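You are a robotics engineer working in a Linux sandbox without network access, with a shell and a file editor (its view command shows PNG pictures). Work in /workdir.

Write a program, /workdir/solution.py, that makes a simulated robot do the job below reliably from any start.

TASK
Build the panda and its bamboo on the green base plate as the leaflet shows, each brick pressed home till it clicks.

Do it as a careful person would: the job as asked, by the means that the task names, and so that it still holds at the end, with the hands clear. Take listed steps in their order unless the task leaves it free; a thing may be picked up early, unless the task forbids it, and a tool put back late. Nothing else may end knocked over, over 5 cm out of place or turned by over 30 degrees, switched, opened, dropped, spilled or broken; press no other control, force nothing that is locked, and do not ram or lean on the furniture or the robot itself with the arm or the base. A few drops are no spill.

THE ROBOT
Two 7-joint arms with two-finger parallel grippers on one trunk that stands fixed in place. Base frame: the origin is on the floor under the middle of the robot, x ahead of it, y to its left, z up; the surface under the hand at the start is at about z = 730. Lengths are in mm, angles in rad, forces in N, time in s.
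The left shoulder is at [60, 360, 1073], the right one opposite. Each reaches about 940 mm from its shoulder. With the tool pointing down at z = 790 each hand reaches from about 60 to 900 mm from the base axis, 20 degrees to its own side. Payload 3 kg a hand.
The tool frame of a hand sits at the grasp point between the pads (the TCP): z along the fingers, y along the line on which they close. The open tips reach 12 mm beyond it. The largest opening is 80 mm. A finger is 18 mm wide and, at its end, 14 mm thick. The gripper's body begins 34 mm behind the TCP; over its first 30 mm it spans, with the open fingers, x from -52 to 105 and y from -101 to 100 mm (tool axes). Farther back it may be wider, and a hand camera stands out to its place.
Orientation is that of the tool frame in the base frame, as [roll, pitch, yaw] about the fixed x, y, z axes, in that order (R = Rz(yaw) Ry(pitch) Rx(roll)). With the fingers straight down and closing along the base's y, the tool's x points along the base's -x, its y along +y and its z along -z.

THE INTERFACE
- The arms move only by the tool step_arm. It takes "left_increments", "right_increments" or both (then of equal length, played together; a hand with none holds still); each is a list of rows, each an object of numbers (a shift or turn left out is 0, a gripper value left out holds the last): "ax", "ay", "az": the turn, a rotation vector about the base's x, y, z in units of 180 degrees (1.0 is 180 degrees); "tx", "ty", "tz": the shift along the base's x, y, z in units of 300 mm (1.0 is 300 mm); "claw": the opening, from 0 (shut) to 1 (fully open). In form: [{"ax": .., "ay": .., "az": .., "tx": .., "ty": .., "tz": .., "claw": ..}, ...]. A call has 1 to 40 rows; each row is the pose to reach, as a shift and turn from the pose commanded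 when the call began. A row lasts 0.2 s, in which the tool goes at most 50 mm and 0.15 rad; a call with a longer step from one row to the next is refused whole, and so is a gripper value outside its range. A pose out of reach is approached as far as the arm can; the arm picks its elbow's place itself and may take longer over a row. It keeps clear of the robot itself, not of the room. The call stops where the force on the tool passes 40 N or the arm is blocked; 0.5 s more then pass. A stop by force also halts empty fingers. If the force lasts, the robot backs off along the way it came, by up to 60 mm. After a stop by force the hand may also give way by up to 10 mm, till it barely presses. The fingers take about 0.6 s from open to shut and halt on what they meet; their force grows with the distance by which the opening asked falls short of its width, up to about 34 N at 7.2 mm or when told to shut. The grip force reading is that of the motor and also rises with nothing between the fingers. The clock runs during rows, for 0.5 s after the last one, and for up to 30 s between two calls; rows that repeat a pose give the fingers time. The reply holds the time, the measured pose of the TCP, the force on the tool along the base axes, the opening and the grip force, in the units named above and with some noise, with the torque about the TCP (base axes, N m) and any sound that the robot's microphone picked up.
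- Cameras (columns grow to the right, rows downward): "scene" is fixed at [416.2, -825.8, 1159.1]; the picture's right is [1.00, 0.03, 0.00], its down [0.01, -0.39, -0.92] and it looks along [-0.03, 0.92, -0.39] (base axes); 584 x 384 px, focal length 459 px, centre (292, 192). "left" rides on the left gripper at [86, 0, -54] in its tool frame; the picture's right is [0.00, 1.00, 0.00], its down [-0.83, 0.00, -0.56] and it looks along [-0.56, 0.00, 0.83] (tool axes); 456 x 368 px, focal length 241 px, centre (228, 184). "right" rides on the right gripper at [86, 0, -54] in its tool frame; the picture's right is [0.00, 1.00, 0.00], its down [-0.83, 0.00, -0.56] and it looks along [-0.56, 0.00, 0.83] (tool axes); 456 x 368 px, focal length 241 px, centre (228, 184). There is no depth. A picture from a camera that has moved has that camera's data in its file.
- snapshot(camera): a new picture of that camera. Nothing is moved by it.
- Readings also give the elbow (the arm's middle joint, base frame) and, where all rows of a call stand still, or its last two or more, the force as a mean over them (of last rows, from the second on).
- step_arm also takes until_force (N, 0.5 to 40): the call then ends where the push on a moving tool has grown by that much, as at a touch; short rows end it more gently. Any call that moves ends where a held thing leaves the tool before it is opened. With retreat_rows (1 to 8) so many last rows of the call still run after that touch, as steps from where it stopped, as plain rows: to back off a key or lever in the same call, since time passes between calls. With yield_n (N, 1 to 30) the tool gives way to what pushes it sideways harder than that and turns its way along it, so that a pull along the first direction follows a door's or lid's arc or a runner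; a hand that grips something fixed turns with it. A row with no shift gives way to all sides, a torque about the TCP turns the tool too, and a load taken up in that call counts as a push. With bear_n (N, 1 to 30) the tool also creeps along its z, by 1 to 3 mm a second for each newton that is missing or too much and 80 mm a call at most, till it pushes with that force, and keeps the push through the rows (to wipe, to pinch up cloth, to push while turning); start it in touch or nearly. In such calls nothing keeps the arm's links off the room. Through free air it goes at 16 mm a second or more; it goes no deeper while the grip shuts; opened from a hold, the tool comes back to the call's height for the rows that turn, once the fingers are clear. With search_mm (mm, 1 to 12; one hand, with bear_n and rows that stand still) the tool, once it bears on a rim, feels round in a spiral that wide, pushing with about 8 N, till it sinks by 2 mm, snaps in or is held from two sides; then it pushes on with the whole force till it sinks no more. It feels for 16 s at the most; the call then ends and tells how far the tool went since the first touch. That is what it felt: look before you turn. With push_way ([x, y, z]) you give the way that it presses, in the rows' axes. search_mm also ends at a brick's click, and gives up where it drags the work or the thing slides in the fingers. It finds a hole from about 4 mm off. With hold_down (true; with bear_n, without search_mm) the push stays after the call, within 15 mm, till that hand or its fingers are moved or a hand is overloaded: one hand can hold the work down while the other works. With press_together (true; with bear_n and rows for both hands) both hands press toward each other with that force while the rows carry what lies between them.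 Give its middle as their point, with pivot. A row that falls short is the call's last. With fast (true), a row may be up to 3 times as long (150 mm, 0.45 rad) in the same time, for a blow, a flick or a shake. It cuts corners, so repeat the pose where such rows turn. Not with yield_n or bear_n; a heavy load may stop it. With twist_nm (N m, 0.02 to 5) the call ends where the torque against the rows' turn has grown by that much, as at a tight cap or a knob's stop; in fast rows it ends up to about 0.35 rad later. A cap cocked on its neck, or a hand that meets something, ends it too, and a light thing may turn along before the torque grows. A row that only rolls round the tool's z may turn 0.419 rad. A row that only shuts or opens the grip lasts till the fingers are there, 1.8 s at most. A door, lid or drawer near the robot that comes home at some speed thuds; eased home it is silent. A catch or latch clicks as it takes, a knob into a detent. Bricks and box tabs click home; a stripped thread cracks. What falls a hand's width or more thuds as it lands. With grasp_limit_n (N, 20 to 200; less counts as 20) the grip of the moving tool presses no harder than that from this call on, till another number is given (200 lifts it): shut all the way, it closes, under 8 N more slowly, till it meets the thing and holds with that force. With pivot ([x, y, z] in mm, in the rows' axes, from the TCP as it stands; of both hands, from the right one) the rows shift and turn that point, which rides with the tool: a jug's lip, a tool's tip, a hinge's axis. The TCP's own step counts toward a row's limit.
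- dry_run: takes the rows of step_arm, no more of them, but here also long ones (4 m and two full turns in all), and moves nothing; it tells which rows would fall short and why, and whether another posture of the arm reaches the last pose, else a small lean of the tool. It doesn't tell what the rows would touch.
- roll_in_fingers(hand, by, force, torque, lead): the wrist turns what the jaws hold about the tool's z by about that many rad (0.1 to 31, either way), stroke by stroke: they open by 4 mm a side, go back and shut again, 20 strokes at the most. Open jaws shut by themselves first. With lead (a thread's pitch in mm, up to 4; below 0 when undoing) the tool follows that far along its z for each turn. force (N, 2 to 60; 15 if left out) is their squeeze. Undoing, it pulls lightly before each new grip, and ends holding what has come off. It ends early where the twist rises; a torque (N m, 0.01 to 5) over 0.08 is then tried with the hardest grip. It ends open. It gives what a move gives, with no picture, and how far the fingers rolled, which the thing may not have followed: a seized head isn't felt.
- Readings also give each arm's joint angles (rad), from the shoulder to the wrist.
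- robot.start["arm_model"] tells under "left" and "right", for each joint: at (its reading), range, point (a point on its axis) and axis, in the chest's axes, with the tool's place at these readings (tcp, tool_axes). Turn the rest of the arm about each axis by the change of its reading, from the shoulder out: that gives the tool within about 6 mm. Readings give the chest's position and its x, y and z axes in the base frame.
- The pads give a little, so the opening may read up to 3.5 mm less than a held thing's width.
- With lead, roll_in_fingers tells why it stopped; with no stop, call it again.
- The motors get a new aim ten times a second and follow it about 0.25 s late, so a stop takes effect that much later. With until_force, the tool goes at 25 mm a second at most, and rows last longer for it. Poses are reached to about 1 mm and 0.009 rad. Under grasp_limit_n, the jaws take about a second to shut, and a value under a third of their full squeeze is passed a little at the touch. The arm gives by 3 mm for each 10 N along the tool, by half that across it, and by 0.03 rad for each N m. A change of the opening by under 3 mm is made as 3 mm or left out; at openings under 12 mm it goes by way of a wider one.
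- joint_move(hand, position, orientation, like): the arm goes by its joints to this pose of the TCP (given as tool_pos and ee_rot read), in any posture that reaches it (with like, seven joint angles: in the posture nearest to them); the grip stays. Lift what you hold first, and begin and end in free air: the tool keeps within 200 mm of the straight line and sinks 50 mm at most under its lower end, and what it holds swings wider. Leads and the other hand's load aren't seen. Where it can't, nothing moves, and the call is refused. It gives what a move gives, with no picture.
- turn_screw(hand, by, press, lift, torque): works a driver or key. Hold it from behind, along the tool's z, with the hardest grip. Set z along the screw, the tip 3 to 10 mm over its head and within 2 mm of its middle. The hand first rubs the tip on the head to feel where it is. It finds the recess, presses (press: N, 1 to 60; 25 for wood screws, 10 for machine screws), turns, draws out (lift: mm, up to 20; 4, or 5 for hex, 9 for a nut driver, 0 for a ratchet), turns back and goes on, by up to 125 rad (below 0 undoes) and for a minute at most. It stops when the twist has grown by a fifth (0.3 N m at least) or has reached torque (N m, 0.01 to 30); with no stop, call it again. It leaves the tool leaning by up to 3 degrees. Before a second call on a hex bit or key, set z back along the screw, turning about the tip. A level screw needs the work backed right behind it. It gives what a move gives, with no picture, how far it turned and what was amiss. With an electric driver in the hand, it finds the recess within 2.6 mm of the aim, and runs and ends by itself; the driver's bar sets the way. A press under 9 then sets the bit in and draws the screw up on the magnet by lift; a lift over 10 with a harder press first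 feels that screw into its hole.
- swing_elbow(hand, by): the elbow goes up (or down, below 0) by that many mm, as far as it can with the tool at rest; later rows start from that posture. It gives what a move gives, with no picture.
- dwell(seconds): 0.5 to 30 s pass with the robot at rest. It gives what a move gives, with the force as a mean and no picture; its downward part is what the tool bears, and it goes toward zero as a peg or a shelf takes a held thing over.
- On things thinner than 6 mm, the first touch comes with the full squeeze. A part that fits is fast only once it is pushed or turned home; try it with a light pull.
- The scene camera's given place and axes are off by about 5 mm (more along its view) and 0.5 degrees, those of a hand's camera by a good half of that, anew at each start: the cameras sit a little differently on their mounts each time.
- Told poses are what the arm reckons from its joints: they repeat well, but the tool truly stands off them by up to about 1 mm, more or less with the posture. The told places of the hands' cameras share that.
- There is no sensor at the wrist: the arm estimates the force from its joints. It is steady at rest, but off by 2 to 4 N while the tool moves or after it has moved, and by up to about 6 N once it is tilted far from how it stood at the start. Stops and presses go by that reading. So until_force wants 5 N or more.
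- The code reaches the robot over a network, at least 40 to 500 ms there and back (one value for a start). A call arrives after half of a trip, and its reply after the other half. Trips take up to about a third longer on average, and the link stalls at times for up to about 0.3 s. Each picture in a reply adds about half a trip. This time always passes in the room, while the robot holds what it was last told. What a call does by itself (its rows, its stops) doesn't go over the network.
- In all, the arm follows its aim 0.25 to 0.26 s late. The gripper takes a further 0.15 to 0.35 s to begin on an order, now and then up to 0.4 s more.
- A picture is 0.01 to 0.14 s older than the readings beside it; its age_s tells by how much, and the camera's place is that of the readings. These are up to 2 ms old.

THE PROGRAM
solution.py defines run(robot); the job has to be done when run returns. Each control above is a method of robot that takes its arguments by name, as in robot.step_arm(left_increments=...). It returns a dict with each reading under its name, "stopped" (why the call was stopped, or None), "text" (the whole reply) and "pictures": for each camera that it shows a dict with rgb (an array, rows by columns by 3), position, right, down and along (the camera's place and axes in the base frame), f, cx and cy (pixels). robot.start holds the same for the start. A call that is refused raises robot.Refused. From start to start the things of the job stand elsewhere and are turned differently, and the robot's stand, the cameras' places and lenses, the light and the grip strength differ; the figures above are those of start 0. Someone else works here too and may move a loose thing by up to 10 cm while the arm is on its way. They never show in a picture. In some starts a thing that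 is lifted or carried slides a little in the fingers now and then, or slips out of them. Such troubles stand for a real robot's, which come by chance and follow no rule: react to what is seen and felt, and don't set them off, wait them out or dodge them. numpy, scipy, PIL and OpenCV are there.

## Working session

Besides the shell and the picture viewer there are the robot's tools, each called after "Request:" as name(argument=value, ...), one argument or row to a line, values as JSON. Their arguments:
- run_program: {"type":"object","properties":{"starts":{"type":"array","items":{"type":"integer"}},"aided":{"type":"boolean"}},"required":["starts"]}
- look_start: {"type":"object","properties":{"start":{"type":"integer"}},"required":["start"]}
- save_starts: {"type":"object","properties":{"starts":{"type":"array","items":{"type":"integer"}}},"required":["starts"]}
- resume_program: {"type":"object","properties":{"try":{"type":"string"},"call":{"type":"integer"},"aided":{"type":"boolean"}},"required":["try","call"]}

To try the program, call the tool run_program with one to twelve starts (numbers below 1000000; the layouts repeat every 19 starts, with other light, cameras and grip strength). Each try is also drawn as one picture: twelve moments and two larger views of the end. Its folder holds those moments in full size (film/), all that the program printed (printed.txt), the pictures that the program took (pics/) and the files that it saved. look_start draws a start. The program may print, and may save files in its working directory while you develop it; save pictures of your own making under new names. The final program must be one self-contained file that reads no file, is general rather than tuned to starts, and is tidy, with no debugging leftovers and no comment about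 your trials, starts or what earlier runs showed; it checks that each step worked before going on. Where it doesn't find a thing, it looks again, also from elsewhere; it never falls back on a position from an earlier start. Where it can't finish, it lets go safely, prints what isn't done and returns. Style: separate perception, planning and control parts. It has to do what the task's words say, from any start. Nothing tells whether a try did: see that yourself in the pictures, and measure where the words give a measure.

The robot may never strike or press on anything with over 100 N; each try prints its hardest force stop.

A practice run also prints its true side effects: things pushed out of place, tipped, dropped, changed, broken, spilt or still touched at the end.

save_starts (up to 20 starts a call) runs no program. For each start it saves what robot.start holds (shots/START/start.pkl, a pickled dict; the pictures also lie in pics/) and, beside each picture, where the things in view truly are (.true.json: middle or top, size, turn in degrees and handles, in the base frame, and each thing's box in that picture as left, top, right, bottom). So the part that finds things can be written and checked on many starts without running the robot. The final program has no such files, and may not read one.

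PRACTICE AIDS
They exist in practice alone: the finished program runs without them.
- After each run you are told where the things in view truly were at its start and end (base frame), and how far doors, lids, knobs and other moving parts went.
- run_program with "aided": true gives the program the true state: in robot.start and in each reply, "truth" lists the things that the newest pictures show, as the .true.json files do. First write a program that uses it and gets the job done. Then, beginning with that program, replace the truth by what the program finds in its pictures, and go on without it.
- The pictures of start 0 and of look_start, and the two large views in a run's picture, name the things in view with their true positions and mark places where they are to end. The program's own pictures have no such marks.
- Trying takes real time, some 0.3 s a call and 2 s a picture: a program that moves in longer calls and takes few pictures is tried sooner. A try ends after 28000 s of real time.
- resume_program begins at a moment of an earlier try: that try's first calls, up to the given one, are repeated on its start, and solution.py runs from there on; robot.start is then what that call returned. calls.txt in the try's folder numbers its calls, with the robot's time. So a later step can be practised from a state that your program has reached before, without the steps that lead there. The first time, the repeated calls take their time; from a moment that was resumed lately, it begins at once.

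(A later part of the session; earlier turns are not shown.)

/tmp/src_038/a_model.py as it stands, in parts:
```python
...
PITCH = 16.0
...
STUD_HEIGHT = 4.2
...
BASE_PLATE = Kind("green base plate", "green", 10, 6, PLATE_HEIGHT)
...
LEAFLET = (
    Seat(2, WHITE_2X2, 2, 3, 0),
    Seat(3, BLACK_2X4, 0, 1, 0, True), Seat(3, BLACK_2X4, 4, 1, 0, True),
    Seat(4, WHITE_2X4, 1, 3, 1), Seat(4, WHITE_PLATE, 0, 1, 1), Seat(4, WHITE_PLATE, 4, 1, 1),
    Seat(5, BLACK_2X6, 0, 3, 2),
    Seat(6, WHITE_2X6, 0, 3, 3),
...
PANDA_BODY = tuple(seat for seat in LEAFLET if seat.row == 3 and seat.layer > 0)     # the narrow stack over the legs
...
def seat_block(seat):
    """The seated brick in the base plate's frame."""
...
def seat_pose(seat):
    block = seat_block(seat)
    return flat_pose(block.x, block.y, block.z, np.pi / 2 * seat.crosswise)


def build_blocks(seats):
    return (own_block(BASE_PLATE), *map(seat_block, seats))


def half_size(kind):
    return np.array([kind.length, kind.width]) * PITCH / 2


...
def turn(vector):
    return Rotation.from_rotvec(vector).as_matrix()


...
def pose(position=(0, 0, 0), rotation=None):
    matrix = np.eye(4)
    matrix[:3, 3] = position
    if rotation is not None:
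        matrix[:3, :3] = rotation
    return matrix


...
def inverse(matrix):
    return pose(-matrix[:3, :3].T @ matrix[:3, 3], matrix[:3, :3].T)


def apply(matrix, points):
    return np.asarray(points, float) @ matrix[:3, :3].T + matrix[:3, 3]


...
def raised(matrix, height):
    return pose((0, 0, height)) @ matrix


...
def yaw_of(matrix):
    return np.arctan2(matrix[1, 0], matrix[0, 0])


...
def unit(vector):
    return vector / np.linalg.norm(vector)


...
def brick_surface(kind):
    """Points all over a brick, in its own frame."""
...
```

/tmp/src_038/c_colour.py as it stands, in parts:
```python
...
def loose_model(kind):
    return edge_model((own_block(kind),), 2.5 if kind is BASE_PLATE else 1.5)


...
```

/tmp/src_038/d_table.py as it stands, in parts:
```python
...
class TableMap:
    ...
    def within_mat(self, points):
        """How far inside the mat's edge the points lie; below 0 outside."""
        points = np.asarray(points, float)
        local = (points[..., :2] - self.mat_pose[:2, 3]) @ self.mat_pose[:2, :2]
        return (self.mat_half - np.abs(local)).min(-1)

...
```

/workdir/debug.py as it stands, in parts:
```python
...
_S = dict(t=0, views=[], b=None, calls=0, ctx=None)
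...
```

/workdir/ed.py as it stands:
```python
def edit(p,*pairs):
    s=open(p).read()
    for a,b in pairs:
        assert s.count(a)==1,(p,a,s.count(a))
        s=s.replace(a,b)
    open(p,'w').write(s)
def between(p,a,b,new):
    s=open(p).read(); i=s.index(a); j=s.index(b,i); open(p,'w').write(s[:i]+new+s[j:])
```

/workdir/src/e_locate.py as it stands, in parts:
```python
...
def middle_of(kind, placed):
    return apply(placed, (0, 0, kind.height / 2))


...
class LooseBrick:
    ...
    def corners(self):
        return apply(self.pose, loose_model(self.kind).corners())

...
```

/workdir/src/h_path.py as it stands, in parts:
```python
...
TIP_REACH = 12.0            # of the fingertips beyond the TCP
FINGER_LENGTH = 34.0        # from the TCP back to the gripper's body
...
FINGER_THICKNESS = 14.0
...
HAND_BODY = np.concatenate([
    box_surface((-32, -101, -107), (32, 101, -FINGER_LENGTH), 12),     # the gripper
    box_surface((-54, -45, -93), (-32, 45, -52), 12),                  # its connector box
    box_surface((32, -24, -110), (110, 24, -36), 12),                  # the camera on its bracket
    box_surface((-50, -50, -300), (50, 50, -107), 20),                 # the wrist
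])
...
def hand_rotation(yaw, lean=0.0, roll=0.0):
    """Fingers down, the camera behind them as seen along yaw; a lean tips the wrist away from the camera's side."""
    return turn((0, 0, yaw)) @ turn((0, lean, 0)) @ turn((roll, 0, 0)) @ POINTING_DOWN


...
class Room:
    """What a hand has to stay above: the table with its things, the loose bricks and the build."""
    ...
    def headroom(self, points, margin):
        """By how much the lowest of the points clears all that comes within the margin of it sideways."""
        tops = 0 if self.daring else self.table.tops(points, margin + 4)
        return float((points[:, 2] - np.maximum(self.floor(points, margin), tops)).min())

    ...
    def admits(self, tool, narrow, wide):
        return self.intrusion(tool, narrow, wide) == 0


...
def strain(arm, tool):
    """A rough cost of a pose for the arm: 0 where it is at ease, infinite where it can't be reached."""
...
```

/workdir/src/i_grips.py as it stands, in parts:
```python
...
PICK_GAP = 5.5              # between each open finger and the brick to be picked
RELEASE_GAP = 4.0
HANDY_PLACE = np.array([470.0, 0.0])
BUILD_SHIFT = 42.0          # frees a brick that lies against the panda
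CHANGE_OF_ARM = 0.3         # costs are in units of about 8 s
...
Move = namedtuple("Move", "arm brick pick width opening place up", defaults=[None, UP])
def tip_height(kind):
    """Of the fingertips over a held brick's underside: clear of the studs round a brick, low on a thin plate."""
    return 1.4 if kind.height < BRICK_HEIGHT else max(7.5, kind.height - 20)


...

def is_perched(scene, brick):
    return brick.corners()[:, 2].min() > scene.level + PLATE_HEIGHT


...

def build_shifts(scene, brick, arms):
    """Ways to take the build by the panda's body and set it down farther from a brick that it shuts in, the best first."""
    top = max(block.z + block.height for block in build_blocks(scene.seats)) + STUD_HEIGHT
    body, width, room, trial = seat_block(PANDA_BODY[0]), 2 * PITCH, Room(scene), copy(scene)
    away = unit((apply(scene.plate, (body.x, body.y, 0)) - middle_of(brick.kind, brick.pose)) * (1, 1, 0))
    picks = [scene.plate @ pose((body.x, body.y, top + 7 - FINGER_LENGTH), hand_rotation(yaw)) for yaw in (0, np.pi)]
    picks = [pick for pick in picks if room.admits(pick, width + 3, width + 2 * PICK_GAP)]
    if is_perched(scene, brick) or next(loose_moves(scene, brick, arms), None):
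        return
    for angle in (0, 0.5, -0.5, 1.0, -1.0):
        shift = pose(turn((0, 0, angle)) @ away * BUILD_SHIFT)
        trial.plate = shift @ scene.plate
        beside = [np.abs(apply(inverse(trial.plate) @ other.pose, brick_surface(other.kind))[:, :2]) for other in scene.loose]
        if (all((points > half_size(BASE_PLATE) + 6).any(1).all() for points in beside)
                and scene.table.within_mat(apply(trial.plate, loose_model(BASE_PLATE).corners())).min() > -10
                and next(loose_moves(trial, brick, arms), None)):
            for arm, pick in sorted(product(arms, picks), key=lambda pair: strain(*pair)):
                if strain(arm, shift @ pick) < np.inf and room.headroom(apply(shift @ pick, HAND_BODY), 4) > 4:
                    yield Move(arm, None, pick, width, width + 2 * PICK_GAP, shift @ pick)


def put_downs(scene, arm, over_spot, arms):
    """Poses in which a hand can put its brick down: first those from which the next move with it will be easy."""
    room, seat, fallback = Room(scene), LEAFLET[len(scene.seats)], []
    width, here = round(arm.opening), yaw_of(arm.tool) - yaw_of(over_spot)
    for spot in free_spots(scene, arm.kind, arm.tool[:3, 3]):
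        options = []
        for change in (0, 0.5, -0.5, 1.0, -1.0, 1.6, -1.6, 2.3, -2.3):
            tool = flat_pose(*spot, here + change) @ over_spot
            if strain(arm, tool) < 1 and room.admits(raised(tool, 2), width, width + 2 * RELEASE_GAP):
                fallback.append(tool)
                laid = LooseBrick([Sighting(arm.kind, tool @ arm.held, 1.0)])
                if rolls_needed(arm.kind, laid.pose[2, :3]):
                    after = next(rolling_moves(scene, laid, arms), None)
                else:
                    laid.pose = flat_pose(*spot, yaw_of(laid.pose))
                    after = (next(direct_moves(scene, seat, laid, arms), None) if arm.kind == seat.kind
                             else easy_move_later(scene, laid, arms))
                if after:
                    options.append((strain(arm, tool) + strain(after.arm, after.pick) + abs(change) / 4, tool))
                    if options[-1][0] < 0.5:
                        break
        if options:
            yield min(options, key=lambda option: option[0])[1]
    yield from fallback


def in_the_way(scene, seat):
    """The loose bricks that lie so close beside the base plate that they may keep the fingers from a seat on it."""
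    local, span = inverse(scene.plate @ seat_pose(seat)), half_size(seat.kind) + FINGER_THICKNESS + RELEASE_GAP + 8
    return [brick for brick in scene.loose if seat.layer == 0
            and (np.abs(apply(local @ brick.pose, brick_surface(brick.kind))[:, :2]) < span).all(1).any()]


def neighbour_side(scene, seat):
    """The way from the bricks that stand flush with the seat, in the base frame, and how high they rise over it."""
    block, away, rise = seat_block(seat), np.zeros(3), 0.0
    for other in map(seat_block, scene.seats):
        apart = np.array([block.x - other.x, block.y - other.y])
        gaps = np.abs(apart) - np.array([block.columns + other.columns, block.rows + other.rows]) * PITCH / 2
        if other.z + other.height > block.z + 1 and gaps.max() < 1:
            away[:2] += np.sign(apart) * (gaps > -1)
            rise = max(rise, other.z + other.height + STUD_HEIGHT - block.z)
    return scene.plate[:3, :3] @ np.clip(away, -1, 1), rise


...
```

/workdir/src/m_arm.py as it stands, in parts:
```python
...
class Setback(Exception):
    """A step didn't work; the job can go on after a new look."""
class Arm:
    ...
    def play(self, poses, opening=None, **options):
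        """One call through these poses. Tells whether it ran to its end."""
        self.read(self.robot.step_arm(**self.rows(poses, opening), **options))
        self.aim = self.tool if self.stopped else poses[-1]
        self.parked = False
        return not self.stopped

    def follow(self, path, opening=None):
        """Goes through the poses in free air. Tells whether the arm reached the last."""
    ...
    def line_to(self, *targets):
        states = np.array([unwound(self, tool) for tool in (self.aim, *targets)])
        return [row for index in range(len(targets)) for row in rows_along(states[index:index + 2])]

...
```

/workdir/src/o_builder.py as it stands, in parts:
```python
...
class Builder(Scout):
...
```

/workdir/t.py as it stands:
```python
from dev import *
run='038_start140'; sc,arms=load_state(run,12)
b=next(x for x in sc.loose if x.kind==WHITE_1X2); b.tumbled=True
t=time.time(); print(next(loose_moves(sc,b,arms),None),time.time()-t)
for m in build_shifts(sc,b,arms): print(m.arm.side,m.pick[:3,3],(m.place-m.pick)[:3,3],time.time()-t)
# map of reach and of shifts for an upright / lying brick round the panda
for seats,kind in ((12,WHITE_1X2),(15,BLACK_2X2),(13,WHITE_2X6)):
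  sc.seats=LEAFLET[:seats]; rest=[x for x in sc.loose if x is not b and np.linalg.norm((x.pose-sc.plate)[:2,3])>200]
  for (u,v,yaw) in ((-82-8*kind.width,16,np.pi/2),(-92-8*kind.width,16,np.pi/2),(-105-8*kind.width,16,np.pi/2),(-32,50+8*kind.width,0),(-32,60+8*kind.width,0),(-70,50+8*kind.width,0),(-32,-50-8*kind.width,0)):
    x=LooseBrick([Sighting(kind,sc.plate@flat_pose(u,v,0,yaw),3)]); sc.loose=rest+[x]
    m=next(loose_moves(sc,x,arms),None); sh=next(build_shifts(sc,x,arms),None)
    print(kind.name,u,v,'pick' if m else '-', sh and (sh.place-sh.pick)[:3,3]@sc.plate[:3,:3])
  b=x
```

```bash
cd /workdir; python3 - <<'E'
from ed import *
between('src/i_grips.py','def build_shifts(','def put_downs(','''def build_shifts(scene, brick, arms):
    """Ways to take the build by the panda's body and set it down farther from a brick that lies against it, the best first."""
    body, width, room, trial = scene.plate @ seat_pose(PANDA_BODY[1]), 2 * PITCH, Room(scene), copy(scene)
    if is_perched(scene, brick) or not comes_within(brick, body, half_size(PANDA_BODY[1].kind) + BUILD_SHIFT):
        return
    top = scene.level + max(block.z + block.height for block in build_blocks(scene.seats)) + STUD_HEIGHT
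    picks = [pose((*body[:2, 3], top + 7 - FINGER_LENGTH), hand_rotation(yaw_of(body) + yaw)) for yaw in (0, np.pi)]
    picks = [pick for pick in picks if room.admits(pick, width + 3, width + 2 * PICK_GAP)]
    away = unit((body[:3, 3] - middle_of(brick.kind, brick.pose)) * (1, 1, 0))
    for angle in (0, 0.5, -0.5, 1.0, -1.0):
        shift = pose(turn((0, 0, angle)) @ away * BUILD_SHIFT)
        trial.plate = shift @ scene.plate
        if (not any(comes_within(other, trial.plate, half_size(BASE_PLATE) + 6) for other in scene.loose)
                and scene.table.within_mat(apply(trial.plate, loose_model(BASE_PLATE).corners())).min() > -10):
            for arm, pick in sorted(product(arms, picks), key=lambda pair: strain(*pair)):
                if strain(arm, shift @ pick) < np.inf and room.headroom(apply(shift @ pick, HAND_BODY), 4) > 4:
                    yield Move(arm, None, pick, width, width + 2 * PICK_GAP, shift @ pick)


''')
between('src/i_grips.py','def in_the_way(','def neighbour_side(','''def in_the_way(scene, seat):
    """The loose bricks that lie so close beside the base plate that they may keep the fingers from a seat on it."""
    span = half_size(seat.kind) + FINGER_THICKNESS + RELEASE_GAP + 8
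    return [brick for brick in scene.loose if seat.layer == 0 and comes_within(brick, scene.plate @ seat_pose(seat), span)]


''')
edit('src/i_grips.py',('''def is_perched(scene, brick):''','''def comes_within(brick, frame, half):
    """Whether, seen from above, a part of the brick lies in the rectangle of this half size round the frame."""
    return (np.abs(apply(inverse(frame) @ brick.pose, brick_surface(brick.kind))[:, :2]) < half).all(1).any()


def is_perched(scene, brick):'''))
E
python3 t.py | cut -c1-100 | awk 'NR<4 || /brick/'
cat > x_wedge.py <<'E'

# experiment: bricks dropped beside the panda
import random
_rng = random.Random()
_lower0 = Builder.lower_onto
def _lower1(b, arm, home, away):
    n = len(b.scene.seats)
    if 7 <= n <= 15 and _rng.random() < 0.22 and _S.get('drops', 0) < 3 and _S.get('last') != n:
        _S['drops'] = _S.get('drops', 0) + 1; _S['last'] = n
        r = np.linalg.norm(half_size(arm.kind)) if arm.kind.length < 3 else 20
        side = _rng.choice('LLBBFR' if arm.kind.length < 3 else 'BBF')
        u, v = dict(L=(-80 - r, _rng.uniform(0, 32)), R=(16 + r, _rng.uniform(0, 32)), B=(_rng.uniform(-70, 0), 36 + r), F=(_rng.uniform(-70, 0), -r))[side]
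        shift = (apply(b.scene.plate, (u, v, 0)) - (arm.tool @ arm.held)[:3, 3]) * (1, 1, 0)
        arm.follow(arm.line_to(raised(arm.aim, 20), raised(pose(shift) @ arm.aim, 20)))
        tool = arm.aim
        while b.room().admits(raised(tool, -8), round(arm.opening), round(arm.opening) + 6) and (tool @ arm.held)[2, 3] > b.scene.level + 50: tool = raised(tool, -4)
        arm.follow(arm.line_to(tool))
        w = arm.opening; arm.play([arm.aim] * 3, w + 5); arm.play([arm.aim], 0); arm.kind = arm.held = None
        raise Setback('INJECTED drop beside the panda ' + side)
    return _lower0(b, arm, home, away)
Builder.lower_onto = _lower1
_S['patience'] = 560
E
./mk.sh x_wedge.py
```

```text
None 3.417205572128296
right [526.69 -97.48 815.4 ] [ 0.41 42.    0.  ] 3.4281771183013916
left [526.69 -97.48 815.4 ] [ 0.41 42.    0.  ] 3.429949998855591
white 1x2 brick -90 16 - [42.  0.  0.]
white 1x2 brick -100 16 - [42.  0.  0.]
white 1x2 brick -113 16 pick [42.  0.  0.]
white 1x2 brick -32 58 pick [  0. -42.   0.]
white 1x2 brick -32 68 pick [  0. -42.   0.]
white 1x2 brick -70 58 pick [ 28.18 -31.14   0.  ]
white 1x2 brick -32 -58 pick None
black 2x2 brick -98 16 - [42.  0.  0.]
black 2x2 brick -108 16 pick [42.  0.  0.]
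black 2x2 brick -121 16 pick [42.  0.  0.]
black 2x2 brick -32 66 pick [  0. -42.   0.]
black 2x2 brick -32 76 pick [ -0. -42.   0.]
black 2x2 brick -70 66 pick [ 25.41 -33.44   0.  ]
black 2x2 brick -32 -66 pick None
white 2x6 brick -98 16 - [42.  0.  0.]
white 2x6 brick -108 16 - [42.  0.  0.]
white 2x6 brick -121 16 pick [42.  0.  0.]
white 2x6 brick -32 66 - [  0. -42.   0.]
white 2x6 brick -32 76 - [ -0. -42.   0.]
white 2x6 brick -70 66 pick [ 25.41 -33.44   0.  ]
white 2x6 brick -32 -66 - None
```

```bash
cd /workdir; python3 - <<'E'
from ed import *
between('src/i_grips.py','def build_shifts(','    for angle in (0, 0.5','''def build_shifts(scene, brick, arms):
    """Ways to take the build by the panda's middle and set it down farther from a brick that lies beside it, the best first."""
    if not scene.seats or is_perched(scene, brick) or not comes_within(brick, scene.plate, half_size(BASE_PLATE) + BUILD_SHIFT):
        return
    core, width, room, trial = seat_block(LEAFLET[0]), 2 * PITCH, Room(scene), copy(scene)
    top = max(block.z + block.height for block in build_blocks(scene.seats)) + STUD_HEIGHT
    height = max(top + 7 - FINGER_LENGTH, core.z + tip_height(LEAFLET[0].kind) + TIP_REACH)
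    picks = [scene.plate @ pose((core.x, core.y, height), hand_rotation(yaw)) for yaw in (0, np.pi)]
    picks = [pick for pick in picks if room.admits(pick, width + 3, width + 2 * PICK_GAP)]
    place = apply(inverse(scene.plate), middle_of(brick.kind, brick.pose))[:2]
    axis = (np.abs(place) - half_size(BASE_PLATE)).argmax()
    away = -np.sign(place[axis]) * scene.plate[:3, axis]
''')
edit('src/i_grips.py',("# frees a brick that lies against the panda","# frees a brick that lies against the build"))
E
sed -i 's/for seats,kind in ((12,WHITE_1X2),(15,BLACK_2X2),(13,WHITE_2X6))/for seats,kind in ((15,BLACK_2X2),(13,WHITE_2X6),(6,BLACK_2X6),(1,WHITE_2X6))/' t.py; python3 t.py | cut -c1-100 | awk 'NR<4 || /brick/'; ./mk.sh x_wedge.py
```

```text
None 3.3685810565948486
right [526.69 -97.48 815.4 ] [ 0.34 42.    0.  ] 3.3791487216949463
left [526.69 -97.48 815.4 ] [ 0.34 42.    0.  ] 3.38092041015625
black 2x2 brick -98 16 - [42.  0.  0.]
black 2x2 brick -108 16 pick [42.  0.  0.]
black 2x2 brick -121 16 pick [42.  0.  0.]
black 2x2 brick -32 66 pick [  0. -42.   0.]
black 2x2 brick -32 76 pick [  0. -42.   0.]
black 2x2 brick -70 66 pick [  0. -42.   0.]
black 2x2 brick -32 -66 pick [-0. 42.  0.]
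white 2x6 brick -98 16 - [42.  0.  0.]
white 2x6 brick -108 16 - [42.  0.  0.]
white 2x6 brick -121 16 pick [42.  0.  0.]
white 2x6 brick -32 66 - [  0. -42.   0.]
white 2x6 brick -32 76 - [  0. -42.   0.]
white 2x6 brick -70 66 pick [  0. -42.   0.]
white 2x6 brick -32 -66 - [-0. 42.  0.]
black 2x6 brick -98 16 pick [42.  0.  0.]
black 2x6 brick -108 16 pick [42.  0.  0.]
black 2x6 brick -121 16 pick [42.  0.  0.]
black 2x6 brick -32 66 - None
black 2x6 brick -32 76 pick [  0. -42.   0.]
black 2x6 brick -70 66 pick None
black 2x6 brick -32 -66 pick [-0. 42.  0.]
white 2x6 brick -98 16 pick [42.  0.  0.]
white 2x6 brick -108 16 pick [42.  0.  0.]
white 2x6 brick -121 16 pick [42.  0.  0.]
white 2x6 brick -32 66 pick None
white 2x6 brick -32 76 pick [  0. -42.   0.]
white 2x6 brick -70 66 pick None
white 2x6 brick -32 -66 pick [-0. 42.  0.]
```

```bash
cd /workdir; python3 - <<'E'
from ed import *
edit('src/i_grips.py',("""    height = max(top + 7 - FINGER_LENGTH, core.z + tip_height(LEAFLET[0].kind) + TIP_REACH)
""","""    height = np.clip(room.cruising_level - scene.level + TIP_REACH, top + 7 - FINGER_LENGTH, top - 3)
"""))
E
python3 t.py | cut -c1-100 | awk 'NR<4 || /black 2x6/'; ./mk.sh x_wedge.py
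```

```text
None 3.369987726211548
right [526.69 -97.48 815.4 ] [ 0.34 42.    0.  ] 3.38088059425354
left [526.69 -97.48 815.4 ] [ 0.34 42.    0.  ] 3.382734537124634
black 2x6 brick -98 16 pick [42.  0.  0.]
black 2x6 brick -108 16 pick [42.  0.  0.]
black 2x6 brick -121 16 pick [42.  0.  0.]
black 2x6 brick -32 66 - [  0. -42.   0.]
black 2x6 brick -32 76 pick [  0. -42.   0.]
black 2x6 brick -70 66 pick [  0. -42.   0.]
black 2x6 brick -32 -66 pick [-0. 42.  0.]
```

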